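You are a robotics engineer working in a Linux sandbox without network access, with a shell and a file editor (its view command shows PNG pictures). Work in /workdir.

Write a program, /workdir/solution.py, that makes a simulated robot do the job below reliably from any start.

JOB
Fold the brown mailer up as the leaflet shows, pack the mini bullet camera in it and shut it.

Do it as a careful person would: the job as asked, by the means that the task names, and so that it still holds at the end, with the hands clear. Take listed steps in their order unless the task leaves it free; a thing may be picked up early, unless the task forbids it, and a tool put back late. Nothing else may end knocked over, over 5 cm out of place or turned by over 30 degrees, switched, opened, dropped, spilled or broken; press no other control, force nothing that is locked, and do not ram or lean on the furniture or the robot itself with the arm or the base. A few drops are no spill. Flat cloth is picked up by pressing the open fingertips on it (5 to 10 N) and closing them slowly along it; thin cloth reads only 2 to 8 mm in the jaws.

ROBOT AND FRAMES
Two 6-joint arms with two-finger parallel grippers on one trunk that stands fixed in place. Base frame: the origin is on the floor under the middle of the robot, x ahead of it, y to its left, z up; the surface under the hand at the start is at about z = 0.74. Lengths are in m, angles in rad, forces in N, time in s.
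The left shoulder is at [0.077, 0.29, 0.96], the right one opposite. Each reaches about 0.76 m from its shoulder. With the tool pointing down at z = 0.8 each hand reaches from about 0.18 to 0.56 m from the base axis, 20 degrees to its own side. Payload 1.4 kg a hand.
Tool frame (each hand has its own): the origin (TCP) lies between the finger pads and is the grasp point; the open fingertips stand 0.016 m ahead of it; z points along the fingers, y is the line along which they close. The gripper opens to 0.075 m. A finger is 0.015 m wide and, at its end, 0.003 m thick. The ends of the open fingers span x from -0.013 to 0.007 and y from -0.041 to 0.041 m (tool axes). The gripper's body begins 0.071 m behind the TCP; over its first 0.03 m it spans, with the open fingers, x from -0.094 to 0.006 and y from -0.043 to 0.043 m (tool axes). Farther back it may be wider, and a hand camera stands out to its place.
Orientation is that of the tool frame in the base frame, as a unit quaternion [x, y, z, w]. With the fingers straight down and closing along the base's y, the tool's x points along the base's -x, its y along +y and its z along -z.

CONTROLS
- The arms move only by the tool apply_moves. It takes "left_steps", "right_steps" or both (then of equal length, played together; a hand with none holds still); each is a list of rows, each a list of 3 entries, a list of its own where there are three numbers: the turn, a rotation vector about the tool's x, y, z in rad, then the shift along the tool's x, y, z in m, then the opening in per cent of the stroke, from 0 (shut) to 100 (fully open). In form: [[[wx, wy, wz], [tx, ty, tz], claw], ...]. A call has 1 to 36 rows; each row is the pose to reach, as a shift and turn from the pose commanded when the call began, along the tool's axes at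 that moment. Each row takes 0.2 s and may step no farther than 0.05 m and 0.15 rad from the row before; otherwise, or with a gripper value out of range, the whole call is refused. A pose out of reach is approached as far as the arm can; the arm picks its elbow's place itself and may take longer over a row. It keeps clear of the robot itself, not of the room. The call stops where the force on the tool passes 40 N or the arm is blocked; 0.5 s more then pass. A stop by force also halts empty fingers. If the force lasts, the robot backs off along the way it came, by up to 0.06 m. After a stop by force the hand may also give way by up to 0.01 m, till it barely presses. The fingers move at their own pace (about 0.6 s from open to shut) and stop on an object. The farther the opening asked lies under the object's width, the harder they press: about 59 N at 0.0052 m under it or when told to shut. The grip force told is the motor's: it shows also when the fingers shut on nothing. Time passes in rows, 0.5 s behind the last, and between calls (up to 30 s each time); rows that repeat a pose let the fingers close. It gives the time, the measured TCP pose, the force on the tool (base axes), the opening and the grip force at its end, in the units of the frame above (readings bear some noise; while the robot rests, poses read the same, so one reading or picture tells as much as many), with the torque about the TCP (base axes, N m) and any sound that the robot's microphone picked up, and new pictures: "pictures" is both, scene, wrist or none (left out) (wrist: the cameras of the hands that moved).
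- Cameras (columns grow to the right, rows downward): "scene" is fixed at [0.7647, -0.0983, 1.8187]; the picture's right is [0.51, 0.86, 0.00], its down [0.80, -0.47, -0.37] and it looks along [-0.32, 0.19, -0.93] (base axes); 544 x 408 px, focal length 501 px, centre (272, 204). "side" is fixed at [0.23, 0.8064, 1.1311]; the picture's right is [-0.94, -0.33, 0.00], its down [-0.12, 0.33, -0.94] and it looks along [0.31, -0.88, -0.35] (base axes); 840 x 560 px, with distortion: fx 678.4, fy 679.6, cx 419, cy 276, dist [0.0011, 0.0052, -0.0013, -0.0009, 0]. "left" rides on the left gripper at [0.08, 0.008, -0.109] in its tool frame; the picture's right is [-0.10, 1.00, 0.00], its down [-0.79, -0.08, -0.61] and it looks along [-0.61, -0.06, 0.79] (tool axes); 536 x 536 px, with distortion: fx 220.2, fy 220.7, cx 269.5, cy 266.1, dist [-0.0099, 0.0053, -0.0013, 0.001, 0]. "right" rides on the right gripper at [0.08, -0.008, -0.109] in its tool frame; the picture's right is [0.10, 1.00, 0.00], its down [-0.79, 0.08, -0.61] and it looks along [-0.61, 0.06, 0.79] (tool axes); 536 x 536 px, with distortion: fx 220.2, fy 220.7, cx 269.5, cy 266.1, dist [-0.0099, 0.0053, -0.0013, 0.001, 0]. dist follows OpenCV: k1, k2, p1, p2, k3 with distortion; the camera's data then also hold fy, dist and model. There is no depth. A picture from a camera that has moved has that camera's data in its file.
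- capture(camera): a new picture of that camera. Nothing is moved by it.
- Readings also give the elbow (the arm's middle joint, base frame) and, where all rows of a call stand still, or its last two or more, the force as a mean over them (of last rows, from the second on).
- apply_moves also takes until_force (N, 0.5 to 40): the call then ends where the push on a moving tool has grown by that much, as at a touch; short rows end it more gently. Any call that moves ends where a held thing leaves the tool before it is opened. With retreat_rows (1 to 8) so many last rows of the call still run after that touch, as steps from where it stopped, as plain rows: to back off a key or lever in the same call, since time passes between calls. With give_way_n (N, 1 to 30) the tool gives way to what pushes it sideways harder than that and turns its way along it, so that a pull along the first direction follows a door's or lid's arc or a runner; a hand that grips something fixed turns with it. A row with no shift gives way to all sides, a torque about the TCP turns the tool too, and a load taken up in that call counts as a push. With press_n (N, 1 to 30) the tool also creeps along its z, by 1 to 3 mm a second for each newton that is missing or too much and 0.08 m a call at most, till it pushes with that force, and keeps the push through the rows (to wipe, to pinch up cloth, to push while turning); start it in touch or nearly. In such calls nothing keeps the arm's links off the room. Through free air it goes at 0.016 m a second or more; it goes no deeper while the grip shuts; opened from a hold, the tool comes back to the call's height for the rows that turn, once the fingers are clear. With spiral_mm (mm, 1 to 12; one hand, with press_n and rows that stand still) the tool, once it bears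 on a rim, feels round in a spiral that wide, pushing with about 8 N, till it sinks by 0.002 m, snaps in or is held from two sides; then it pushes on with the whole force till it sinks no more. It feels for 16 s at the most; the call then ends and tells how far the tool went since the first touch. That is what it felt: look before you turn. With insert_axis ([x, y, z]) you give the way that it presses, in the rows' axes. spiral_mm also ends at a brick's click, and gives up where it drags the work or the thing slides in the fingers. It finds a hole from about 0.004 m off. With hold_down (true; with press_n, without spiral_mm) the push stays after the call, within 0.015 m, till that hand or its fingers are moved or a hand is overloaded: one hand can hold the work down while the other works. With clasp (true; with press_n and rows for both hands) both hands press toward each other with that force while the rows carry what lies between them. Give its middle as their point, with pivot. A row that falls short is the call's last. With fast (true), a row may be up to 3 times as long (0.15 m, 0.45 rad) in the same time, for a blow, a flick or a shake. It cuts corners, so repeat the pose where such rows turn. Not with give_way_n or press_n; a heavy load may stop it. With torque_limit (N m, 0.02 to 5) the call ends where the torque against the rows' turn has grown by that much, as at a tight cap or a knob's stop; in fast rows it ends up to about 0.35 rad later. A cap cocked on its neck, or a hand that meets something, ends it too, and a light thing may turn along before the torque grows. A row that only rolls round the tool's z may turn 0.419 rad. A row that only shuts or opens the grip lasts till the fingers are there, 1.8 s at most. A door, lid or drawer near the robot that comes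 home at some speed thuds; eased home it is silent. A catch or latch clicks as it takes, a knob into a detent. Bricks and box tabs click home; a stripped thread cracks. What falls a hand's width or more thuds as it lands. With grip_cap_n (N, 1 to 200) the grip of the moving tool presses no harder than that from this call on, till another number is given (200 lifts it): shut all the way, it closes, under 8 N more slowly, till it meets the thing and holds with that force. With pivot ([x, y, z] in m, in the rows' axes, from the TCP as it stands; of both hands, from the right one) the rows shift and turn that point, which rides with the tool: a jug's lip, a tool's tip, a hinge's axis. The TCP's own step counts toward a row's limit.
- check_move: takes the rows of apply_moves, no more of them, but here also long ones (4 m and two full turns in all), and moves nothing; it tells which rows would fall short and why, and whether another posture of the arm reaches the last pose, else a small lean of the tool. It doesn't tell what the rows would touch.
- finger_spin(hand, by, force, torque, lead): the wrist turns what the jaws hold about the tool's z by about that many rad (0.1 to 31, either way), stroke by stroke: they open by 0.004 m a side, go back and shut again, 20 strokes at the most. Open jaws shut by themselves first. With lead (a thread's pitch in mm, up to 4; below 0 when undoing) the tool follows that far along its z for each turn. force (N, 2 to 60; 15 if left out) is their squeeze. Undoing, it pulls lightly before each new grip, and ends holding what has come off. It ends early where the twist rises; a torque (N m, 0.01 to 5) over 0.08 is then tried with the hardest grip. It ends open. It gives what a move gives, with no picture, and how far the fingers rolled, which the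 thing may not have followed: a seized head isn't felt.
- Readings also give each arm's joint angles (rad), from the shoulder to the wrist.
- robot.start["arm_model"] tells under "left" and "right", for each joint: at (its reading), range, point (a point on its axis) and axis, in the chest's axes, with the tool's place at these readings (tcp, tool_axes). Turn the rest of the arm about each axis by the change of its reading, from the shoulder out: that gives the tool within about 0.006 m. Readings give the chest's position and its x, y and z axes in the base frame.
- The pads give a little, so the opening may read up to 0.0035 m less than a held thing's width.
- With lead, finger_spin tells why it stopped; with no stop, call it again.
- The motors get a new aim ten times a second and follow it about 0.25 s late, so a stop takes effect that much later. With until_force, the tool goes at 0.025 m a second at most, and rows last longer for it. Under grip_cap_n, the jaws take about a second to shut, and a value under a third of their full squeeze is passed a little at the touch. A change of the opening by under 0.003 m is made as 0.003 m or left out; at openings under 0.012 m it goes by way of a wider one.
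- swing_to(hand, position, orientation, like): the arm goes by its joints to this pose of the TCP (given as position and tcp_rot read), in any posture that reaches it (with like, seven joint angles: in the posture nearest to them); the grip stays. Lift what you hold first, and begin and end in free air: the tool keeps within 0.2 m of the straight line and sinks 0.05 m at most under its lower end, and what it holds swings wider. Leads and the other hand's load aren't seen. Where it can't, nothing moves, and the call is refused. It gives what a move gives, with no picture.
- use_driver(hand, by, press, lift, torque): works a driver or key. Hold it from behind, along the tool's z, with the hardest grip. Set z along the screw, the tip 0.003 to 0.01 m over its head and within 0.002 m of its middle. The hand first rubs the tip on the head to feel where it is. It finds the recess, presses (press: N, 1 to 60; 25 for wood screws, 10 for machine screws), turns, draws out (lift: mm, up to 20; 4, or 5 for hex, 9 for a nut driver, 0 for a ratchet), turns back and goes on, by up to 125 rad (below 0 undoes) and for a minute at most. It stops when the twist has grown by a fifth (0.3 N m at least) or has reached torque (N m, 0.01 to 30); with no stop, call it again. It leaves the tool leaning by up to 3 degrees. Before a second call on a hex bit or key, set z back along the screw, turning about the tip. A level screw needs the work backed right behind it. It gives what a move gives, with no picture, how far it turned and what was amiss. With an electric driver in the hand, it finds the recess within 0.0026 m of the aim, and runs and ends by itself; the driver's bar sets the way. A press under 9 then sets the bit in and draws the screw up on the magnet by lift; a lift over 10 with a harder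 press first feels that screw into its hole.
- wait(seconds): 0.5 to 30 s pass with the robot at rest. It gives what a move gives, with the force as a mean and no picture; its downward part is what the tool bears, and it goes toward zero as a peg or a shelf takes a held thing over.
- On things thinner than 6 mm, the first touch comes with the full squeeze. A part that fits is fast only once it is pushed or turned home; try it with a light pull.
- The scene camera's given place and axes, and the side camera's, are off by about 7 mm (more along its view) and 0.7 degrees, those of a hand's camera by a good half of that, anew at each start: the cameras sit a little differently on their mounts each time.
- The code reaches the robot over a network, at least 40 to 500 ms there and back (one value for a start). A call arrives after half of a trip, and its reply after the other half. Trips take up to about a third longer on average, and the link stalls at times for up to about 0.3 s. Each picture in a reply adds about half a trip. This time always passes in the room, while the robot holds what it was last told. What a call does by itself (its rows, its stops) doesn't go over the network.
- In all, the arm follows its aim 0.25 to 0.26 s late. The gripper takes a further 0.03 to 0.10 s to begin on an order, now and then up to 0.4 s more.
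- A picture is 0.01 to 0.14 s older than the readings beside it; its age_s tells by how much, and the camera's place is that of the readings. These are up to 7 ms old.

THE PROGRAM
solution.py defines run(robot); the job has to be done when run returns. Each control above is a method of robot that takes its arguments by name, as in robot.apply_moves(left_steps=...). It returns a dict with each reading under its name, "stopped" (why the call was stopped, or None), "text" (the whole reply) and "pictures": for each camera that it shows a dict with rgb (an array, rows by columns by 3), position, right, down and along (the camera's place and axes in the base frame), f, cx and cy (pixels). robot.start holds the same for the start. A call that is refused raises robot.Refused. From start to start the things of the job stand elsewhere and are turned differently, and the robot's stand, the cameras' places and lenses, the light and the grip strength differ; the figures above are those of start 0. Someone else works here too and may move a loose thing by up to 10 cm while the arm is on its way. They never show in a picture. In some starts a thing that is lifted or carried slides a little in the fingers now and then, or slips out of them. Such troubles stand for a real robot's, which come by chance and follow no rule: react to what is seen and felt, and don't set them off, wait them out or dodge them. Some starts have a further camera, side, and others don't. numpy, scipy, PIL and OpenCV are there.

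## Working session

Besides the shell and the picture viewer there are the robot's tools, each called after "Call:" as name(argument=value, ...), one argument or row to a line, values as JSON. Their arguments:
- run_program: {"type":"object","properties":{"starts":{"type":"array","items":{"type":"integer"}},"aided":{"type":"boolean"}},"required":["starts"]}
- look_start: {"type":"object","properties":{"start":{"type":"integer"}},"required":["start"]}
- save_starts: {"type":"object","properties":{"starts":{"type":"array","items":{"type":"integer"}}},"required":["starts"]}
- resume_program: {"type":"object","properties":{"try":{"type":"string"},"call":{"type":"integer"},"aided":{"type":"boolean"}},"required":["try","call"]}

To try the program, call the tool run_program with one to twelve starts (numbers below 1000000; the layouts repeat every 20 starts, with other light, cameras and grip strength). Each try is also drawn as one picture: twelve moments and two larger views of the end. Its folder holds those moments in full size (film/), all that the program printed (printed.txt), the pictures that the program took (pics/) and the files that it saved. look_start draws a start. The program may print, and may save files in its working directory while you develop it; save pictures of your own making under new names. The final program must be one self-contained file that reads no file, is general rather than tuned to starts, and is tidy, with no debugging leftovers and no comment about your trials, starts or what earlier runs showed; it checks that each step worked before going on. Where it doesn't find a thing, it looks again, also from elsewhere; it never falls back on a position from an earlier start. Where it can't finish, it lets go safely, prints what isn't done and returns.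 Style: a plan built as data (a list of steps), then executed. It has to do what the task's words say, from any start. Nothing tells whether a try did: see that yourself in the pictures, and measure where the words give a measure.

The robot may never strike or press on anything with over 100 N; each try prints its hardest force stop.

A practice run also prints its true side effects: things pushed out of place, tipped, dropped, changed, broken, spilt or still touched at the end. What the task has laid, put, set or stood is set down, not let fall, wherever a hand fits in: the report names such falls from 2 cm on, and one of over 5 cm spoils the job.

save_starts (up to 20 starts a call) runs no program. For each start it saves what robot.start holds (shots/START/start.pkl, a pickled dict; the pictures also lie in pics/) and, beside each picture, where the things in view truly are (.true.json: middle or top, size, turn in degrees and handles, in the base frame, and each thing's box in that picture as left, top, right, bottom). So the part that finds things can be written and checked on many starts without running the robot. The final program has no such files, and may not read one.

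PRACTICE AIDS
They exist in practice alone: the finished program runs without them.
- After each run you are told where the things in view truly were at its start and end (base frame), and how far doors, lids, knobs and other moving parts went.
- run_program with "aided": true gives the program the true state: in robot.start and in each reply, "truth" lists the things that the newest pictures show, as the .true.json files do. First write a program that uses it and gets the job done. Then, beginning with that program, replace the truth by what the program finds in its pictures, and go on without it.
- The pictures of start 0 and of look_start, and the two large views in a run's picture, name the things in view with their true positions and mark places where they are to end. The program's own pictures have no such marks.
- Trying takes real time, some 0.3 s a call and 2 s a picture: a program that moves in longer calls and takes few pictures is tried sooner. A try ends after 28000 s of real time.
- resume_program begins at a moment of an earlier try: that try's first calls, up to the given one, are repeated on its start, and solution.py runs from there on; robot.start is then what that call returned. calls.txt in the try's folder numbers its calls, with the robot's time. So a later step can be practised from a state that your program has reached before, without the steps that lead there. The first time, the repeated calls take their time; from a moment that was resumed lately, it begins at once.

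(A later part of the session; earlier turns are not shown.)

```bash
cd /workdir; ls; ls dev src; cat dev/x3.py
```

```text
__pycache__
dev
pics
runs
shots
solution.py
src
start0
dev:
a3.py
a4.py
a5.py
build.py
crop.py
dry.py
e1.py
e10.py
e11.py
e12.py
e13.py
e14.py
e15.py
e2.py
e3.py
e4.py
e5.py
e6.py
e7.py
e8.py
e9.py
fits.pkl
geo.py
grip.png
h.py
kin0.py
leaf.png
lib.py
lib1.py
m.png
mk.sh
mont.py
off.py
ortho.png
rect.png
scenes0.png
scenes1.png
sides.png
sim.py
sum.py
truthjob.py
vis.py
x1.py
x2.py
x3.py

src:
a_core.py
d_steps.py
def go(J):
    a=J.arms; J.look(); J.mailer.angles['left back ear']=33
    n='left back ear'; g=Grip('left',n,22,0,0,-1); m=J.mailer.folded({n:60})
    o=g.on(m,56); a.travel('left',o.drawn_back(50),50); a.move('left',[o]); a.move('left',[g.on(m,0,1)],pace=100,rest=3,grip=200); J.say('left','shut')
    st=(370,150,-25)
    a.move('left',[g.on(m.toward(st,p).folded({n:60+30*p}),0,3) for p in np.linspace(0,1,10)]); J.say('left','moved')
    for ang in(110,125,135,145,155):
        s=m.toward(st,1).folded({n:ang}); G=g.on(s,0,8,-s.crease(n)[:3,1]*J.mailer.folded({n:0}).spring(n,ang))
        a.move('left',[G]); J.say('left','%d %.2f %d'%(ang,reach_margin('left',[G]),room(G)))
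    for ang in(130,105,85): G=g.on(m.toward(st,1).folded({n:ang}),0,3); a.move('left',[G])
    a.move('left',[G.opened(60),G.opened(60).drawn_back(50)]); J.say('left','free')
SETUP=((389,66,43),{'left back ear':33})
```

```bash
cd /workdir; cat src/a_core.py
```

```text
"""Fold a roll-end mailer from its flat blank, pack the bullet camera and shut the lid.

Lengths are in mm, forces in N and angles in degrees unless a name says otherwise; joint angles are in rad.
The mailer's frame lies under the middle of its floor: u toward the lid, v to the left, z up.
"""
from dataclasses import dataclass, field, replace
from functools import partial
from itertools import product

import cv2
import numpy as np
from scipy.spatial.transform import Rotation

# ---------------------------------------------------------------- geometry

TABLE_Z = 740.0
SIDES = {'left': 1, 'right': -1}
OTHER = {'left': 'right', 'right': 'left'}


class Trouble(Exception):
    """A step did not go as planned."""


def sin(degrees):
    return np.sin(np.radians(degrees))


def cos(degrees):
    return np.cos(np.radians(degrees))


def atan(y, x):
    return np.degrees(np.arctan2(y, x))


def rigid(position=(0, 0, 0), axes=np.eye(3)):
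    frame = np.eye(4)
    frame[:3, :3], frame[:3, 3] = axes, position
    return frame


def shift(x=0.0, y=0.0, z=0.0):
    return rigid((x, y, z))


def turn(x=0.0, y=0.0, z=0.0):
    """The frame turned by this rotation vector."""
    return rigid(axes=cv2.Rodrigues(np.radians([x, y, z], dtype=float))[0])


def inverse(frame):
    return rigid(-frame[:3, :3].T @ frame[:3, 3], frame[:3, :3].T)


def place(frame, points):
    return np.asarray(points, float) @ frame[:3, :3].T + frame[:3, 3]


def rotvec(frame):
    return Rotation.from_matrix(frame[:3, :3]).as_rotvec(degrees=True)


def heading(frame):
    return atan(frame[1, 0], frame[0, 0])


def gap(a, b):
    """Distance and angle between two frames."""
    step = inverse(a) @ b
    return np.linalg.norm(step[:3, 3]), np.linalg.norm(rotvec(step))


def between(a, b, part):
    step = inverse(a) @ b
    return a @ shift(*part * step[:3, 3]) @ turn(*part * rotvec(step))


# ---------------------------------------------------------------- the mailer

CARD = 2.8
CREASE_STIFFNESS = 0.0385   # N mm per degree and mm of crease
ELASTIC = 17.0              # a crease bent no farther than this springs back fully
KEPT = 0.63                 # the part of any further bend that stays


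@dataclass
class Panel:
    parent: str
    crease: np.ndarray      # on the flat blank: x toward the panel, y along the crease, z out of the inner face
    outline: np.ndarray     # (u, v) on the flat blank

    def __post_init__(self):
        own = place(inverse(self.crease), np.c_[self.outline, np.zeros(len(self.outline))])
        self.length = own[:, 0].max()
        self.stiffness = CREASE_STIFFNESS * np.ptp(own[own[:, 0] < 1, 1])


def cut_pattern():
    def panel(parent, u, v, direction, outline):
        return Panel(parent, shift(u, v, CARD / 2) @ turn(z=direction), np.array(outline, float))

    def mirrored(half):
        return half + [(u, -v) for u, v in half[::-1]]

    panels = {
        'floor': panel(None, 0, 0, 0, mirrored([(-54, 93.3), (54, 93.3)])),
        'front wall': panel('floor', -54, 0, 180, mirrored([(-112, 90), (-54, 90)])),
        'back wall': panel('floor', 54, 0, 0, mirrored([(54, 90), (112, 90)])),
        'lid': panel('back wall', 112, 0, 0, mirrored([(112, 82), (216.6, 82)])),
        'tuck flap': panel('lid', 216.6, 0, 0, mirrored([(216.6, 78), (250, 77), (262, 72), (267.5, 60)])),
    }
    ear = [(57, 90), (110, 90), (110, 113), (95, 138), (60, 138), (57, 135)]
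    for side, s in SIDES.items():
        for name, parent, u, v, outline in [
            ('front ear', 'front wall', -83.5, 90, [(-u, v) for u, v in ear]),
            ('back ear', 'back wall', 83.5, 90, ear),
            ('outer wall', 'floor', 0, 93.3, [(-55, 93.3), (55, 93.3), (55, 151.3), (-55, 151.3)]),
            ('wall top', f'{side} outer wall', 0, 151.3, [(-51, 151.3), (51, 151.3), (51, 158), (-51, 158)]),
            ('inner wall', f'{side} wall top', 0, 158, [(-51, 158), (51, 158), (48, 213), (-48, 213)]),
            ('lid wing', 'lid', 162, 82, [(114, 82), (120, 101), (136, 119), (160, 131), (193, 131), (210, 82)]),
        ]:
            panels[f'{side} {name}'] = panel(parent, u, s * v, s * 90, [(a, s * b) for a, b in outline])
    return panels


PANELS = cut_pattern()


@dataclass
class Mailer:
    frame: np.ndarray
    angles: dict = field(default_factory=lambda: dict.fromkeys(PANELS, 0.0))

    def carried(self, name):
        """Takes points of the flat blank to where this panel has carried them, in the base frame."""
        panel = PANELS[name]
        if panel.parent is None:
            return self.frame
        return self.crease(name) @ turn(y=-self.angles[name]) @ inverse(panel.crease)

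    def crease(self, name):
        return self.carried(PANELS[name].parent) @ PANELS[name].crease

    def face(self, name):
        """The crease's frame, turned with its panel."""
        return self.crease(name) @ turn(y=-self.angles[name])

    def folded(self, angles):
        return Mailer(self.frame, {**self.angles, **angles})

    def toward(self, station, part):
        """The mailer so far on its way to a station (x, y, heading) on the table."""
        first = np.r_[self.frame[:2, 3], heading(self.frame)]
        x, y, yaw = first + part * (station - first)
        return Mailer(shift(x, y, TABLE_Z) @ turn(z=yaw), self.angles)

    def spring(self, name, angle):
        """The moment that bends a crease from where it rests to this angle."""
        return PANELS[name].stiffness * (angle - max(self.angles[name], KEPT * (angle - ELASTIC)))

    def corners(self):
        return np.vstack([place(self.carried(name), np.c_[panel.outline, np.full(len(panel.outline), CARD / 2)])
                          for name, panel in PANELS.items()])


# ---------------------------------------------------------------- the arms

DOWN = rigid(axes=np.diag([-1.0, 1.0, -1.0]))
TIP = np.array([-2.0, 0.0, 16.0])
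WRIST = np.array([-44.0, 0.0, -166.3])
HAND = np.array([*product((-94, 6), (-43, 43), (-71, -101)), *product((70, 105), (-22, 22), (-98, -135)),
                 *product((-78, -10), (-34, 34), (-200,))], float)
STAND_X, STAND_Z = 160.0, 892.0
STROKE = 75.0
ZERO = np.array([0, 0, 1, 1, 1, 0]) * np.pi / 2
LOWER = np.array([-2.583, -1.535, 0.4, -1.535, 0.035, -2.059])
UPPER = np.array([3.019, 2.059, 3.054, 1.535, 3.106, 2.059])
STIFFNESS = np.array([80, 80, 80, 10, 10, 10]) * 1000.0     # N mm / rad
DEAD_BAND = np.array([4, 13, 9, 9, 9, 5.5]) / 1000


def forward(side, joints):
    """The tool's frame and its Jacobian."""
    s = SIDES[side]
    points = [(60, 919), (80, 960), (80, 1224), (325, 1284), (325, 1210), (325, 1210)]
    axes = [(0, 0, -s), (0, 1, 0), (0, 1, 0), (0, 1, 0), (s, 0, 0), (0, 0, s)]
    frame, lines = np.eye(4), []
    for (x, z), axis, angle in zip(points, np.array(axes), np.degrees(joints - ZERO)):
        lines.append((place(frame, (x, 300 * s, z)), frame[:3, :3] @ axis))
        frame = frame @ shift(x, 300 * s, z) @ turn(*axis * angle) @ shift(-x, -300 * s, -z)
    tool = frame @ shift(281, 300 * s, 1043.7) @ DOWN
    points, axes = np.swapaxes(lines, 0, 1)
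    return tool, np.vstack([np.cross(axes, tool[:3, 3] - points).T, axes.T])


def backward(side, tool):
    """The joint angles for a tool frame; the elbow's is out of its range where the arm is too short."""
    s = SIDES[side]
    x, y, z = place(tool, WRIST) - (60, 300 * s, 960)
    azimuth = np.arctan2(y, x)
    m = turn(z=-np.degrees(azimuth)) @ tool @ DOWN
    pitch, lean, roll = np.arctan2(m[0, 2], m[2, 2]), -np.arcsin(m[1, 2]), np.arctan2(m[1, 0], m[1, 1])
    out, up = np.hypot(x, y) - 20 + 74 * np.sin(pitch), z + 74 * np.cos(pitch)
    upper, fore, crank = 264, np.hypot(245, 60), np.arctan2(245, 60)
    bend = np.arccos(np.clip((out ** 2 + up ** 2 - upper ** 2 - fore ** 2) / (2 * upper * fore), -1, 1))
    shoulder = np.arctan2(out, up) - np.arctan2(fore * np.sin(bend), upper + fore * np.cos(bend))
    return ZERO + (-s * azimuth, shoulder, bend - crank, pitch - shoulder - bend + crank, s * lean, s * roll)


def margin(joints):
    return min((joints - LOWER).min(), (UPPER - joints).min())


@dataclass
class Aim:
    """Where a hand truly is to be, how far open, and what it presses with there (base axes)."""
    tool: np.ndarray
    width: float = 0.0
    force: np.ndarray = field(default_factory=lambda: np.zeros(3))
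    moment: np.ndarray = field(default_factory=lambda: np.zeros(3))     # about the TCP, N mm

    def toward(self, other, part):
        mixed = [a + part * (b - a) for a, b in
                 [(self.width, other.width), (self.force, other.force), (self.moment, other.moment)]]
        return Aim(between(self.tool, other.tool, part), *mixed)

    def moved(self, x=0.0, y=0.0, z=0.0):
        return Aim(shift(x, y, z) @ self.tool, self.width)

    def drawn_back(self, distance):
        return Aim(self.tool @ shift(z=-distance), self.width)

    def opened(self, width):
        return replace(self, width=width)


def aim(frame, point, attitude, width=0.0, finger=0, force=(0, 0, 0), moment=(0, 0, 0)):
    """Puts the middle of the fingertips, or the tip of the finger on that side of the tool's y, on a point.

    All is given in `frame`; `attitude` turns the hand from pointing down that frame's z.
    """
    tip = TIP + (0, finger * width / 2, 0)
    tool = frame @ shift(*point) @ attitude @ DOWN @ shift(*-tip)
    force = frame[:3, :3] @ force
    return Aim(tool, width, force, frame[:3, :3] @ moment + np.cross(tool[:3, :3] @ tip, force))


def motor_joints(side, goal, offsets=0.0):
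    """The joint angles that reach an aim, and how far beyond them the soft joints must be told to go."""
    joints = backward(side, goal.tool)
    return joints - offsets, forward(side, joints)[1].T @ np.r_[goal.force, goal.moment] / STIFFNESS


def reach_margin(side, path):
    return min(margin(sum(motor_joints(side, goal))) for goal in path)


def room(goal):
    """How far the hand's body and camera keep from the table and from the robot's own stand."""
    x, _, z = place(goal.tool, HAND).T
    return min(z.min() - TABLE_Z, np.maximum(x - STAND_X, z - STAND_Z).min())


def ease(side, path):
    """Above 1 where a way is well within reach and clear, below 0 where it cannot be gone."""
    return min(reach_margin(side, path) / 0.15, min(map(room, path)) / 20)


def easiest(side, make, **choices):
    """Of all ways that `make` lays out, the first that is easy to go, else the easiest."""
    best = (0.0, None, None)
    for values in product(*choices.values()):
        choice = dict(zip(choices, values))
        ways = make(**choice)
        score = ease(side, [goal for way in ways.values() for goal in way])
        if score > best[0]:
            best = (score, ways, choice)
        if score >= 1:
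            break
    if best[1] is None:
        raise Trouble(f'the {side} arm cannot get there')
    return best[1]


def read_tool(reading, side):
    return rigid(np.multiply(reading[f'{side}_position'], 1000), Rotation.from_quat(reading[f'{side}_tcp_rot']).as_matrix())


class Arm:
    """Turns aims into commands: it allows for the joints' offsets, softness and friction."""

    def __init__(self, side, reading):
        self.side = side
        self.offsets = np.zeros(6)      # true minus read joint angles
        self.commanded = read_tool(reading, side)
        self.joints = backward(side, self.commanded)
        self.drag = np.zeros(6)         # the way each joint last moved
        self.aim = Aim(self.commanded, reading[f'{side}_width'] * 1000)

    def command_for(self, goal):
        joints, give = motor_joints(self.side, goal, self.offsets)
        self.drag = np.clip(self.drag + (joints - self.joints) / 0.002, -1, 1)
        self.joints, self.aim = joints, goal
        return forward(self.side, np.clip(joints + give + DEAD_BAND * self.drag, LOWER + 0.004, UPPER - 0.004))[0]

    def row(self, command, width):
        step = inverse(self.commanded) @ command
        return [np.radians(rotvec(step)).tolist(), (step[:3, 3] / 1000).tolist(), float(np.clip(100 * width / STROKE, 0, 100))]


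class Arms:
    def __init__(self, robot):
        self.robot = robot
        self.reading = robot.start
        self.arm = {side: Arm(side, robot.start) for side in SIDES}

    def width(self, side):
        return self.reading[f'{side}_width'] * 1000

    def tool(self, side):
        """Where the tool truly is, as far as the readings tell."""
        return forward(side, backward(side, read_tool(self.reading, side)) + self.arm[side].offsets)[0]

    def move(self, side, path, pace=20.0, rest=1, grip=None):
        """Takes a hand through a list of aims, at about `pace` mm a row."""
        arm = self.arm[side]
        goals, last = [], arm.aim
        for goal in path:
            distance, angle = gap(last.tool, goal.tool)
            count = int(np.ceil(max(distance / pace, angle / (2 + pace / 5), np.linalg.norm(goal.force - last.force) / 4,
                                    abs(goal.width - last.width) / (2 * pace), 1)))
            goals += [last.toward(goal, (i + 1) / count) for i in range(count)]
            last = goal
        if reach_margin(side, goals) < -0.12:
            raise Trouble(f'the {side} arm cannot reach')
        rows, command = [], arm.commanded
        for goal in goals + [last] * rest:
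            start, command = command, arm.command_for(goal)
            distance, angle = gap(start, command)
            count = int(np.ceil(max(distance / 47, angle / 8.3, 1)))
            rows += [(between(start, command, (i + 1) / count), goal.width) for i in range(count)]
        for first in range(0, len(rows), 36):
            part = rows[first:first + 36]
            options = {f'{side}_steps': [arm.row(*row) for row in part]}
            if grip:
                options['grip_cap_n'] = grip
            self.reading = self.robot.apply_moves(**options)
            arm.commanded = part[-1][0]
            if self.reading['stopped'] or 'out of reach' in self.reading['text']:
                raise Trouble(f'the {side} arm was stopped: {self.reading["stopped"] or self.reading["text"]}')

    def travel(self, side, goal, clearance=0.0):
        """Goes to an aim through free air, by the joints, with the fingertips at least that high on the way."""
        here = self.arm[side].aim
        ends = [backward(side, end.tool) for end in (here, goal)]
        distance, angle = gap(here.tool, goal.tool)
        count = int(np.ceil(max(distance / 40, np.abs(ends[1] - ends[0]).max() / 0.12, 2)))
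        path = []
        for part in np.arange(1, count) / count:
            tool = forward(side, ends[0] + part * (ends[1] - ends[0]))[0]
            floor = max(TABLE_Z + clearance, min(place(end.tool, TIP)[2] for end in (here, goal)))
            path.append(Aim(shift(z=max(0, floor - place(tool, TIP)[2])) @ tool, goal.width))
        self.move(side, path + [goal], pace=45)
```

```bash
cd /workdir; cat src/d_steps.py; cat dev/build.py dev/off.py dev/h.py dev/truthjob.py
```

```text
# ---------------------------------------------------------------- the hands' ways

FINGER = 3.0        # the thickness of a fingertip


def stance(lean=0.0, tilt=0.0, roll=90.0, azimuth=0.0):
    """The hand leans toward the azimuth and tilts to the right of it; with a roll of +-90 its jaws close along the azimuth."""
    return turn(z=azimuth) @ turn(y=lean) @ turn(x=tilt) @ turn(z=roll)


def steps_between(first, last, step):
    return np.linspace(first, last, int(np.ceil(abs(last - first) / step)) + 1)


def pinch_ways(mailer, name, along, flip, lean, tilt=0.0, press=22.0, most=30, low=-2.2):
    """Lifts a flap that lies flat: one fingertip stands behind the crease, the other takes the edge, and the hand rolls."""
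    crease, length, angle = mailer.crease(name), PANELS[name].length, mailer.angles[name]
    inset = min(STROKE - 7 - length * cos(angle), most)
    level = low if length * sin(angle) < 6 else 3

    def pinch(roll, width, push=0.0, lift=0.0):
        return aim(crease, (-inset, along, CARD / 2 + lift), stance(-roll, tilt, 90 * flip), width, flip, (0, 0, -push))

    depth = length * sin(angle - level) - inset * sin(level)
    rolling = []
    for roll in steps_between(level, lean, 4):
        slope = np.degrees(np.arcsin(min((depth + inset * sin(roll)) / length, 0.9)))
        rolling.append(pinch(roll, length * cos(slope) + inset * cos(roll), press).opened(0))
    return {'above': [pinch(level, STROKE, lift=20 + length * sin(angle))],
            'land': [pinch(level, STROKE, lift=6), pinch(level, STROKE, press)],
            'shut': rolling[:1], 'roll': rolling[1:],
            'leave': [pinch(lean / 2, STROKE, 10), pinch(0, STROKE, 4), pinch(0, STROKE, lift=length + 10)]}


@dataclass
class Grip:
    """How a hand holds a panel by its edge: where its fingertips are, and how it is tilted in the panel's plane."""
    side: str
    panel: str
    out: float
    along: float = 0.0
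    tilt: float = 0.0
    flip: int = 1

    def on(self, mailer, width=0.0, press=0.0, moment=np.zeros(3)):
        face = mailer.face(self.panel)
        return aim(face, (self.out, self.along, 0), stance(90, self.tilt, 90 * self.flip), width,
                   force=face[2, :3] * -press, moment=moment @ face[:3, :3])


def push_at(mailer, name, angle, out, along, attitude, downward=False):
    """The shut fingers bear on a flap's outer face: with their tips, or with their side on its edge while it lies flatter than they lean.

    Pushed `downward`, the mailer stays put without being held.
    """
    up, radial, normal = attitude[:3, 2], np.array([cos(angle), 0, sin(angle)]), np.array([-sin(angle), 0, cos(angle)])
    lever = PANELS[name].length if up @ normal > 0 else out
    contact = lever * radial - CARD / 2 * normal - (lever - out) * up + (0, along, 0)
    slant = max(angle, 162) if downward else angle
    way, back = np.array([-sin(slant), 0, cos(slant)]), np.cross((0, 1, 0), up)
    force = way * max(mailer.spring(name, angle), 0) / lever / (way @ normal)
    return aim(mailer.crease(name), contact + FINGER * back / np.linalg.norm(back), attitude, force=force)


def hold_ways(mailer, u, v, lean, tilt, azimuth, flip, press=20.0):
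    def at(lift, push=0.0):
        return aim(mailer.frame, (u, v, CARD + lift), stance(lean, tilt, 90 * flip, azimuth), force=(0, 0, -push))

    return {'above': [at(0).drawn_back(90)], 'land': [at(0).drawn_back(8), at(0, press)], 'leave': [at(0), at(0).drawn_back(130)]}


def raise_ways(mailer, station, angle, tilt, flip):
    """Raises the back wall by its left ear: the mailer slides to its station, then the ear straightens as the wall comes over."""
    name = 'left back ear'
    grip = Grip('left', name, 27, -4, tilt, flip)

    def at(wall, part=1.0):
        state = mailer.toward(station, part).folded({'back wall': wall, name: np.interp(wall, (36, 92), (angle, 0))})
        return grip.on(state, press=wall / 15, moment=-state.crease('back wall')[:3, 1] * mailer.spring('back wall', wall))

    sliding = [at(np.interp(part, (0, 1), (mailer.angles['back wall'], 36)), part) for part in np.linspace(0, 1, 7)]
    reach, opened = Aim(sliding[0].tool, 64), Aim(at(130).tool, 24)
    return {'above': [reach.moved(z=50)], 'reach': [reach], 'shut': sliding[:1], 'slide': sliding[1:],
            'rise': [at(wall) for wall in steps_between(42, 104, 6)], 'over': [at(wall) for wall in steps_between(110, 130, 7)],
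            'open': [opened], 'leave': [opened.drawn_back(50), opened.drawn_back(70).moved(z=60)]}


def flatten_ways(mailer, name, angle, along, lean, tilt, flip):
    """Presses a wall that leans over the floor right down."""
    def at(angle):
        return push_at(mailer, name, angle, 44, along, stance(lean, tilt, 90 * flip), downward=True)

    outward = mailer.crease(name)[:3, 0]
    near, clear = at(angle).moved(*8 * outward + (0, 0, 8)), at(115).moved(*50 * outward)
    return {'above': [near.moved(*25 * outward + (0, 0, 50))], 'land': [near, at(angle)],
            'flatten': [at(a) for a in steps_between(angle, 178, 7)[1:]],
            'leave': [at(150), at(128), at(115).moved(*10 * outward), clear]}


def wall_ways(mailer, name, along, tilt, flip, leans):
    """Pushes a wall up and over till it lies on the floor; `leans` pairs its angles with the hand's leans."""
    def at(angle):
        return push_at(mailer, name, angle, 46, along, stance(np.interp(angle, *zip(*leans)), tilt, 90 * flip), angle > 120)

    angle, outward = mailer.angles[name], mailer.crease(name)[:3, 0]
    first = at(angle)
    if name == 'back wall':
        near = first.drawn_back(140)
        enter = [near.moved(z=110), near, first.drawn_back(10)]
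    else:
        enter = [first.moved(*30 * outward + (0, 0, 60)), first.moved(*30 * outward), first.moved(*6 * outward)]
    last = at(105).moved(*30 * outward)
    return {'above': enter[:1], 'reach': enter[1:], 'sweep': [at(a) for a in steps_between(angle, 130, 7)],
            'flatten': [at(a) for a in steps_between(137, 176, 7)],
            'leave': [at(a) for a in (150, 130)] + [at(110).moved(), last, last.moved(z=60)]}


def carry_states(mailer, station, limit=np.inf):
    """The mailer on its way to another place, never farther out than `limit`."""
    distance, angle = gap(mailer.frame, mailer.toward(station, 1).frame)
    states = [mailer.toward(station, part) for part in steps_between(0, 1, 1 / max(distance / 30, angle / 8, 1))]
    return [Mailer(shift(x=min(0, limit - state.corners()[:, 0].max())) @ state.frame, state.angles) for state in states]


class Job:
    def pinch_up(self, side, name, along, lean=38):
        arms = self.arms
        ways = easiest(side, partial(pinch_ways, self.mailer, name, along, lean=lean), tilt=(0, -10, 10, -20, 20), flip=(-1, 1))
        arms.travel(side, *ways['above'], 60)
        arms.move(side, ways['land'], pace=10)
        self.say(side, 'land')
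        arms.move(side, ways['shut'], pace=100, rest=4, grip=10)
        self.say(side, 'shut')
        arms.move(side, ways["roll"])
        self.say(side, 'roll')
        arms.move(side, ways['leave'], pace=30)
        self.say(side, 'free')

    def drag_ways(self, station, limit, angle, tilt, flip=-1):
        name = 'left back ear'
        grip = Grip('left', name, (4 + 20 * cos(angle)) / sin(angle), 6, tilt, flip)
        taken = self.mailer.folded({name: angle})
        open_hand = grip.on(taken, 40)
        outward = taken.crease(name)[:3, 0] * 35
        states = carry_states(taken, station, limit)
        bends = np.linspace(taken.angles[name], 98, len(states))
        carried = [grip.on(state.folded({name: bend}), press=3) for state, bend in zip(states, bends)]
        return {'above': [open_hand.moved(*outward + (0, 0, 45))], 'reach': [open_hand.moved(*outward), open_hand],
                'shut': [grip.on(taken, press=1)], 'carry': carried,
                'open': [grip.on(states[-1].folded({name: 65}), 50)], 'leave': [grip.on(states[-1].folded({name: 65}), 50).drawn_back(70)]}

    def drag(self, station):
        arms, side = self.arms, 'left'
        limit = self.mailer.corners()[:, 0].max() + 5
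        ways = easiest(side, partial(self.drag_ways, station, limit), angle=(45, 55), tilt=(0, -10, 10, -20, 20, -30, 30), flip=(-1, 1))
        arms.travel(side, *ways['above'], 60)
        arms.move(side, ways['reach'], pace=12)
        self.say(side, 'reach', (0, 10, (84, 110, 30), .2))
        arms.move(side, ways['shut'], pace=100, rest=3, grip=200)
        self.say(side, 'shut', (0, 10, (84, 110, 30), .2))
        arms.move(side, ways['carry'])
        self.say(side, 'carried', (200, 25))
        arms.move(side, ways['open'] + ways['leave'])
        self.say(side, 'free')

    def raise_back(self, station):
        arms, side = self.arms, 'left'
        ways = easiest(side, partial(raise_ways, self.mailer, station), angle=(70,), tilt=(42,), flip=(-1,))
        print(why(side, ways))
        arms.travel(side, *ways['above'], 70)
        arms.move(side, ways['reach'], pace=12)
        arms.move(side, ways['shut'], pace=100, rest=3, grip=200)
        self.say(side, 'shut', (90, 10, (84, 110, 50), .35))
        rest = self.mailer.angles['back wall']
        arms.move(side, ways['slide'])
        self.say(side, 'slid')
        hold = hold_ways(self.mailer, -28, 10, 10, -25, 180, -1)
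        arms.travel('right', *hold['above'], 70)
        arms.move('right', hold['land'])
        arms.move(side, ways['rise'])
        self.say(side, 'half', (150, 30, (54, 60, 80), .45))
        arms.move('right', [hold['leave'][0], hold['leave'][0].moved(-30, -40, 70), hold['leave'][0].moved(-50, -150, 120)])
        self.say(side, 'alone')
        arms.move(side, ways['over'])
        self.say(side, 'raised', (-10, 20, (54, 60, 80), .45))
        self.mark('raised')
        angle = self.mailer.angles['back wall']
        flat = easiest('right', partial(flatten_ways, self.mailer.folded({'back wall': rest}), 'back wall', angle, -30), lean=(8, 0), tilt=(0, 10, 20), flip=(1, -1))
        print(why('right', flat))
        arms.travel('right', *flat['above'], 70)
        arms.move('right', flat['land'], pace=10)
        self.say('right', 'land', (-90, 10, (54, 0, 80), .45))
        arms.move(side, ways['open'], rest=3)
        arms.move(side, ways['leave'])
        self.say('right', 'alone')
        arms.move('right', flat['flatten'])
        self.say('right', 'flat', (-90, 10, (0, 0, 80), .45))
        arms.move('right', flat['leave'])
        self.say('right', 'free', (-90, 10, (54, 0, 80), .45))
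"""build.py exp.py [state.pkl]: makes an aided dev solution.py"""
import sys,glob,py_compile
st=open(sys.argv[2],'rb').read() if len(sys.argv)>2 else None
open('/workdir/solution.py','w').write('\n\n'.join(open(f).read() for f in sorted(glob.glob('/workdir/src/*.py'))+['/workdir/dev/truthjob.py',sys.argv[1]])+'\nSTATE=%r\n'%st)
py_compile.compile('/workdir/solution.py',doraise=True)
"""off.py exp.py: runs go(J) on the stand-in"""
exec(open('/workdir/dev/h.py').read()); SETUP=((401,100,10),{}); exec(open(sys.argv[1]).read())
S,J=start(*SETUP[0],SETUP[1]); J.verbose='-v' in sys.argv
try: go(J)
except Trouble as e: print('TROUBLE',e)
if S.shots: S.sheet()
"""Harness: loads src/*.py into one namespace with the stand-in."""
import sys,copy,pickle,glob,time,numpy as np
SIMNS={}; exec(open('/workdir/dev/sim.py').read(),SIMNS)
for _f in sorted(glob.glob('/workdir/src/*.py')): exec(compile(open(_f).read(),_f,'exec'),globals())
exec(open('/workdir/dev/truthjob.py').read())
def start(x,y,yaw,sets={},**kw):
    S=SIMNS['Sim'](SIMNS['pose']([x/1e3,y/1e3,.74],SIMNS['Rz'](yaw)),sets,**kw); return S,TruthJob(S)
LAY=[(401,100,10),(338,140,-38),(272,145,-11),(380,175,27),(336,168,12),(297,50,-5),(384,150,22),(422,157,32),(282,57,-18),(405,43,27),(301,111,16),(365,201,10),(325,133,-12),(249,291,-17),(415,76,-34),(379,108,-35),(341,141,-12),(399,140,35),(321,131,30),(349,166,5)]
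def mailer_at(x,y,yaw,ang={}): return Mailer(shift(x,y,TABLE_Z)@turn(z=yaw)).folded(ang)
def flat(w): return [g for v in w.values() for g in v]
def rank(side,make,n=3,**ch):
    R=[]
    for v in product(*ch.values()):
        p=flat(make(**dict(zip(ch,v)))); R.append((round(ease(side,p),1),round(reach_margin(side,p),2),round(min(map(room,p))),v))
    return sorted(R,key=lambda r:-r[0])[:n]
def why(side,ways):
    o=[]
    for k,p in ways.items():
        Q=np.array([sum(motor_joints(side,g)) for g in p]); M=np.minimum(Q-LOWER,UPPER-Q); i,j=np.unravel_index(M.argmin(),M.shape)
        o.append('%s[%d] j%d%s %.2f r%.0f'%(k,i,j+1,'+' if UPPER[j]-Q[i,j]<Q[i,j]-LOWER[j] else '-',M[i,j],min(map(room,p))))
    return ' | '.join(o)
def short(n): return ''.join(w[0] for w in n.split())
def fmt(v,d=0): return ' '.join('%.*f'%(d,x) for x in np.ravel(v)).replace('-0 ','0 ')
class TruthJob(Job):
    cams=['side']
    def __init__(s,robot):
        s.arms=Arms(robot); s.robot=robot; s.mailer=Mailer(np.eye(4)); s.sim=type(robot).__name__=='Sim'; s.verbose=True; s.take(robot.start)
        if s.sim:
            mv=s.arms.move
            def move(*a,**k):
                mv(*a,**k)
                if s.arms.reading['text']: print('   !!',s.arms.reading['text'])
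            s.arms.move=move
    def take(s,r):
        for t in r['truth']:
            n=t['name'].replace('brown mailer ','')
            if n=='brown mailer': s.mailer.frame=shift(*np.multiply(t['centre'][:2],1000),TABLE_Z)@turn(z=t['yaw']+90)
            elif 'now' in t: s.mailer.angles[n]=t['now']
            elif 'camera' in n: s.item=t
    def look(s,side=None,*a,**k):
        for c in s.cams: s.take(s.robot.capture(camera=c))
    def mark(s,name):
        if s.sim: return
        import pickle
        st={'n':s.robot.n,'frame':s.mailer.frame,'angles':s.mailer.angles,'arm':{h:{**vars(a),'aim':vars(a.aim)} for h,a in s.arms.arm.items()}}
        pickle.dump(st,open('state_%s.pkl'%name,'wb')); print('MARK',name,'call',s.robot.n)
    def restore(s,st):
        s.robot.n=st['n']; s.mailer=Mailer(st['frame'],st['angles'])
        for h,a in s.arms.arm.items(): vars(a).update(st['arm'][h]); a.aim=Aim(**a.aim)
    def say(s,side,label='',snap=None):
        s.look(side); a=s.arms; I=inverse(s.mailer.frame); T=I@a.tool(side); C=I@a.arm[side].aim.tool; r=a.reading
        print(label,'| tip',fmt(place(T,TIP)),'err',fmt(place(T,TIP)-place(C,TIP)),'| F',fmt(I[:3,:3]@r.get(side+'_mean force',r[side+'_contact_force'])),'w %.0f g %.0f |'%(a.width(side),r[side+'_grip_force']),
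              ' '.join('%s=%.0f'%(short(n),v) for n,v in s.mailer.angles.items() if abs(v)>.7),'| box',fmt([*s.mailer.frame[:2,3],heading(s.mailer.frame)]))
        if s.sim and s.verbose and s.robot.touch(): print('      ',s.robot.touch())
        if s.sim and snap is not None: s.robot.snap(*snap)
class Counted:
    def __init__(s,r): s.r=r; s.n=0; s.start=r.start; s.Refused=r.Refused
    def __getattr__(s,k):
        f=getattr(s.r,k)
        def g(**a):
            s.n+=1; o=f(**a)
            for w in('click','thud','crack','sound'):
                if w in o['text']: print('   HEARD',[l for l in o['text'].split('\n') if w in l]); break
            return o
        return g
DQ0={'left':np.radians([.53,-.51,1.55,-3.38,.29,1.2]),'right':np.radians([-.13,-.19,1.42,-1.93,-.68,-1.91])}
def run(robot):
    import pickle
    J=TruthJob(Counted(robot))
    for h in SIDES: J.arms.arm[h].offsets=DQ0[h]; a=J.arms.arm[h]; a.aim=Aim(J.arms.tool(h),a.aim.width)
    if STATE: J.restore(pickle.loads(STATE))
    try: go(J)
    except (Trouble,robot.Refused) as e: print('TROUBLE',str(e)[:600])
```

Call:
resume_program(
  try="025_start0",
  call=19,
  aided=true,
)

```text
start 0: the program ran to its end; ended at 52 s after 22 calls; force stops 0; side effects: none; picture: runs/026_start0/film.png
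truly, at the start (base frame, m): brown mailer middle [0.401, 0.1, 0.741], turned -80.0 degrees; mini bullet camera middle [0.537, -0.235, 0.761], turned 145.0 degrees; brown mailer inside top [0.405, 0.101, 0.743], turned -80.0 degrees; brown mailer front wall middle [0.319, 0.086, 0.741], turned to 0.0 degrees (shut 90.0, open 0.0); brown mailer left front ear middle [0.301, 0.199, 0.741], turned to -0.0 degrees (shut 90.0, open 0.0); brown mailer left outer wall middle [0.38, 0.221, 0.741], turned to -0.0 degrees (shut 90.0, open 0.0); brown mailer right front ear middle [0.339, -0.025, 0.741], turned to -0.0 degrees (shut 90.0, open 0.0); brown mailer left wall top middle [0.375, 0.253, 0.741], turned to 0.0 degrees (shut 90.0, open 0.0); brown mailer back wall middle [0.483, 0.114, 0.741], turned to -0.0 degrees (shut 90.0, open 0.0); brown mailer left inner wall middle [0.369, 0.284, 0.741], turned to 0.0 degrees (shut 90.0, open 0.0); brown mailer right outer wall middle [0.421, -0.02, 0.741], turned to -0.0 degrees (shut 90.0, open 0.0); brown mailer left back ear middle [0.462, 0.226, 0.741], turned to 0.0 degrees (shut 90.0, open 0.0); brown mailer right wall top middle [0.427, -0.052, 0.741], turned to 0.0 degrees (shut 90.0, open 0.0); brown mailer right back ear middle [0.5, 0.002, 0.741], turned to 0.0 degrees (shut 90.0, open 0.0); brown mailer right inner wall middle [0.432, -0.084, 0.741], turned to 0.0 degrees (shut 90.0, open 0.0); brown mailer lid middle [0.563, 0.128, 0.741], turned to -0.0 degrees (shut 90.0, open 0.0)
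truly, at the end (base frame, m): brown mailer middle [0.369, 0.162, 0.742], turned -114.0 degrees; mini bullet camera middle [0.537, -0.235, 0.761], turned 145.0 degrees; brown mailer inside top [0.372, 0.16, 0.743], turned -114.0 degrees; brown mailer left back ear middle [0.481, 0.213, 0.765], turned to 84.3 degrees (shut 90.0, open 0.0); brown mailer left lid wing middle [0.561, 0.19, 0.742], turned to 0.2 degrees (shut 90.0, open 0.0); brown mailer back wall middle [0.445, 0.128, 0.741], turned to -0.0 degrees (shut 90.0, open 0.0); brown mailer left outer wall middle [0.418, 0.274, 0.742], turned to 0.1 degrees (shut 90.0, open 0.0); brown mailer left wall top middle [0.431, 0.304, 0.742], turned to -0.1 degrees (shut 90.0, open 0.0); brown mailer lid middle [0.519, 0.095, 0.742], turned to 0.6 degrees (shut 90.0, open 0.0); brown mailer left inner wall middle [0.444, 0.333, 0.742], turned to -0.1 degrees (shut 90.0, open 0.0); brown mailer left front ear middle [0.34, 0.299, 0.742], turned to 0.0 degrees (shut 90.0, open 0.0); brown mailer tuck flap middle [0.59, 0.064, 0.743], turned to 0.1 degrees (shut 90.0, open 0.0); brown mailer front wall middle [0.293, 0.196, 0.742], turned to 0.0 degrees (shut 90.0, open 0.0); brown mailer right back ear middle [0.397, 0.025, 0.742], turned to 0.3 degrees (shut 90.0, open 0.0); brown mailer right lid wing middle [0.478, 0.001, 0.742], turned to 0.2 degrees (shut 90.0, open 0.0); brown mailer right outer wall middle [0.319, 0.05, 0.742], turned to 0.0 degrees (shut 90.0, open 0.0)
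truly, parts that move: brown mailer front wall turns from 90 (shut) to 0 (open) degrees: 0 at the start, 0 to 0 on the way, 0 at the end; brown mailer left front ear turns from 90 (shut) to 0 (open) degrees: -0 at the start, -0 to -0 on the way, 0 at the end; brown mailer left outer wall turns from 90 (shut) to 0 (open) degrees: -0 at the start, -0 to 0.2 on the way, 0.1 at the end; brown mailer right front ear turns from 90 (shut) to 0 (open) degrees: -0 at the start, -0 to -0 on the way, -0 at the end; brown mailer left wall top turns from 90 (shut) to 0 (open) degrees: 0 at the start, -0.1 to 0 on the way, -0.1 at the end; brown mailer back wall turns from 90 (shut) to 0 (open) degrees: -0 at the start, -0 to 2.5 on the way, -0 at the end; brown mailer left inner wall turns from 90 (shut) to 0 (open) degrees: 0 at the start, -0.1 to 0 on the way, -0.1 at the end; brown mailer right outer wall turns from 90 (shut) to 0 (open) degrees: -0 at the start, -0 to 0.3 on the way, 0 at the end
shut | tip 80 103 25 err 2 -7 5 | F -1 2 3 w 2 g 58 | bw=1 lbe=58 | box 399 62 43
moved | tip 88 89 31 err -9 4 8 | F -3 1 6 w 2 g 59 | l=1 lbe=90 | box 360 159 -24
110 0.67 89 | tip 88 76 29 err -10 0 7 | F -4 -1 11 w 2 g 59 | l=1 lbe=111 | box 360 160 -24
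125 0.66 66 | tip 88 70 25 err -10 -1 5 | F -6 -1 10 w 2 g 59 | l=2 lbe=126 | box 360 160 -24
135 0.61 48 | tip 88 64 21 err -9 -2 4 | F -7 -1 10 w 2 g 59 | l=2 lbe=136 | box 361 161 -24
145 0.50 28 | tip 87 60 16 err -4 0 1 | F -5 1 10 w 2 g 59 | l=1 lbe=146 | box 368 163 -24
155 0.30 8 | tip 89 56 11 err -3 -1 0 | F -2 1 8 w 2 g 59 | lbe=156 | box 368 164 -24
free | tip 90 85 69 err 0 0 -4 | F 1 0 -1 w 60 g 0 | lbe=84 | box 369 162 -24
```

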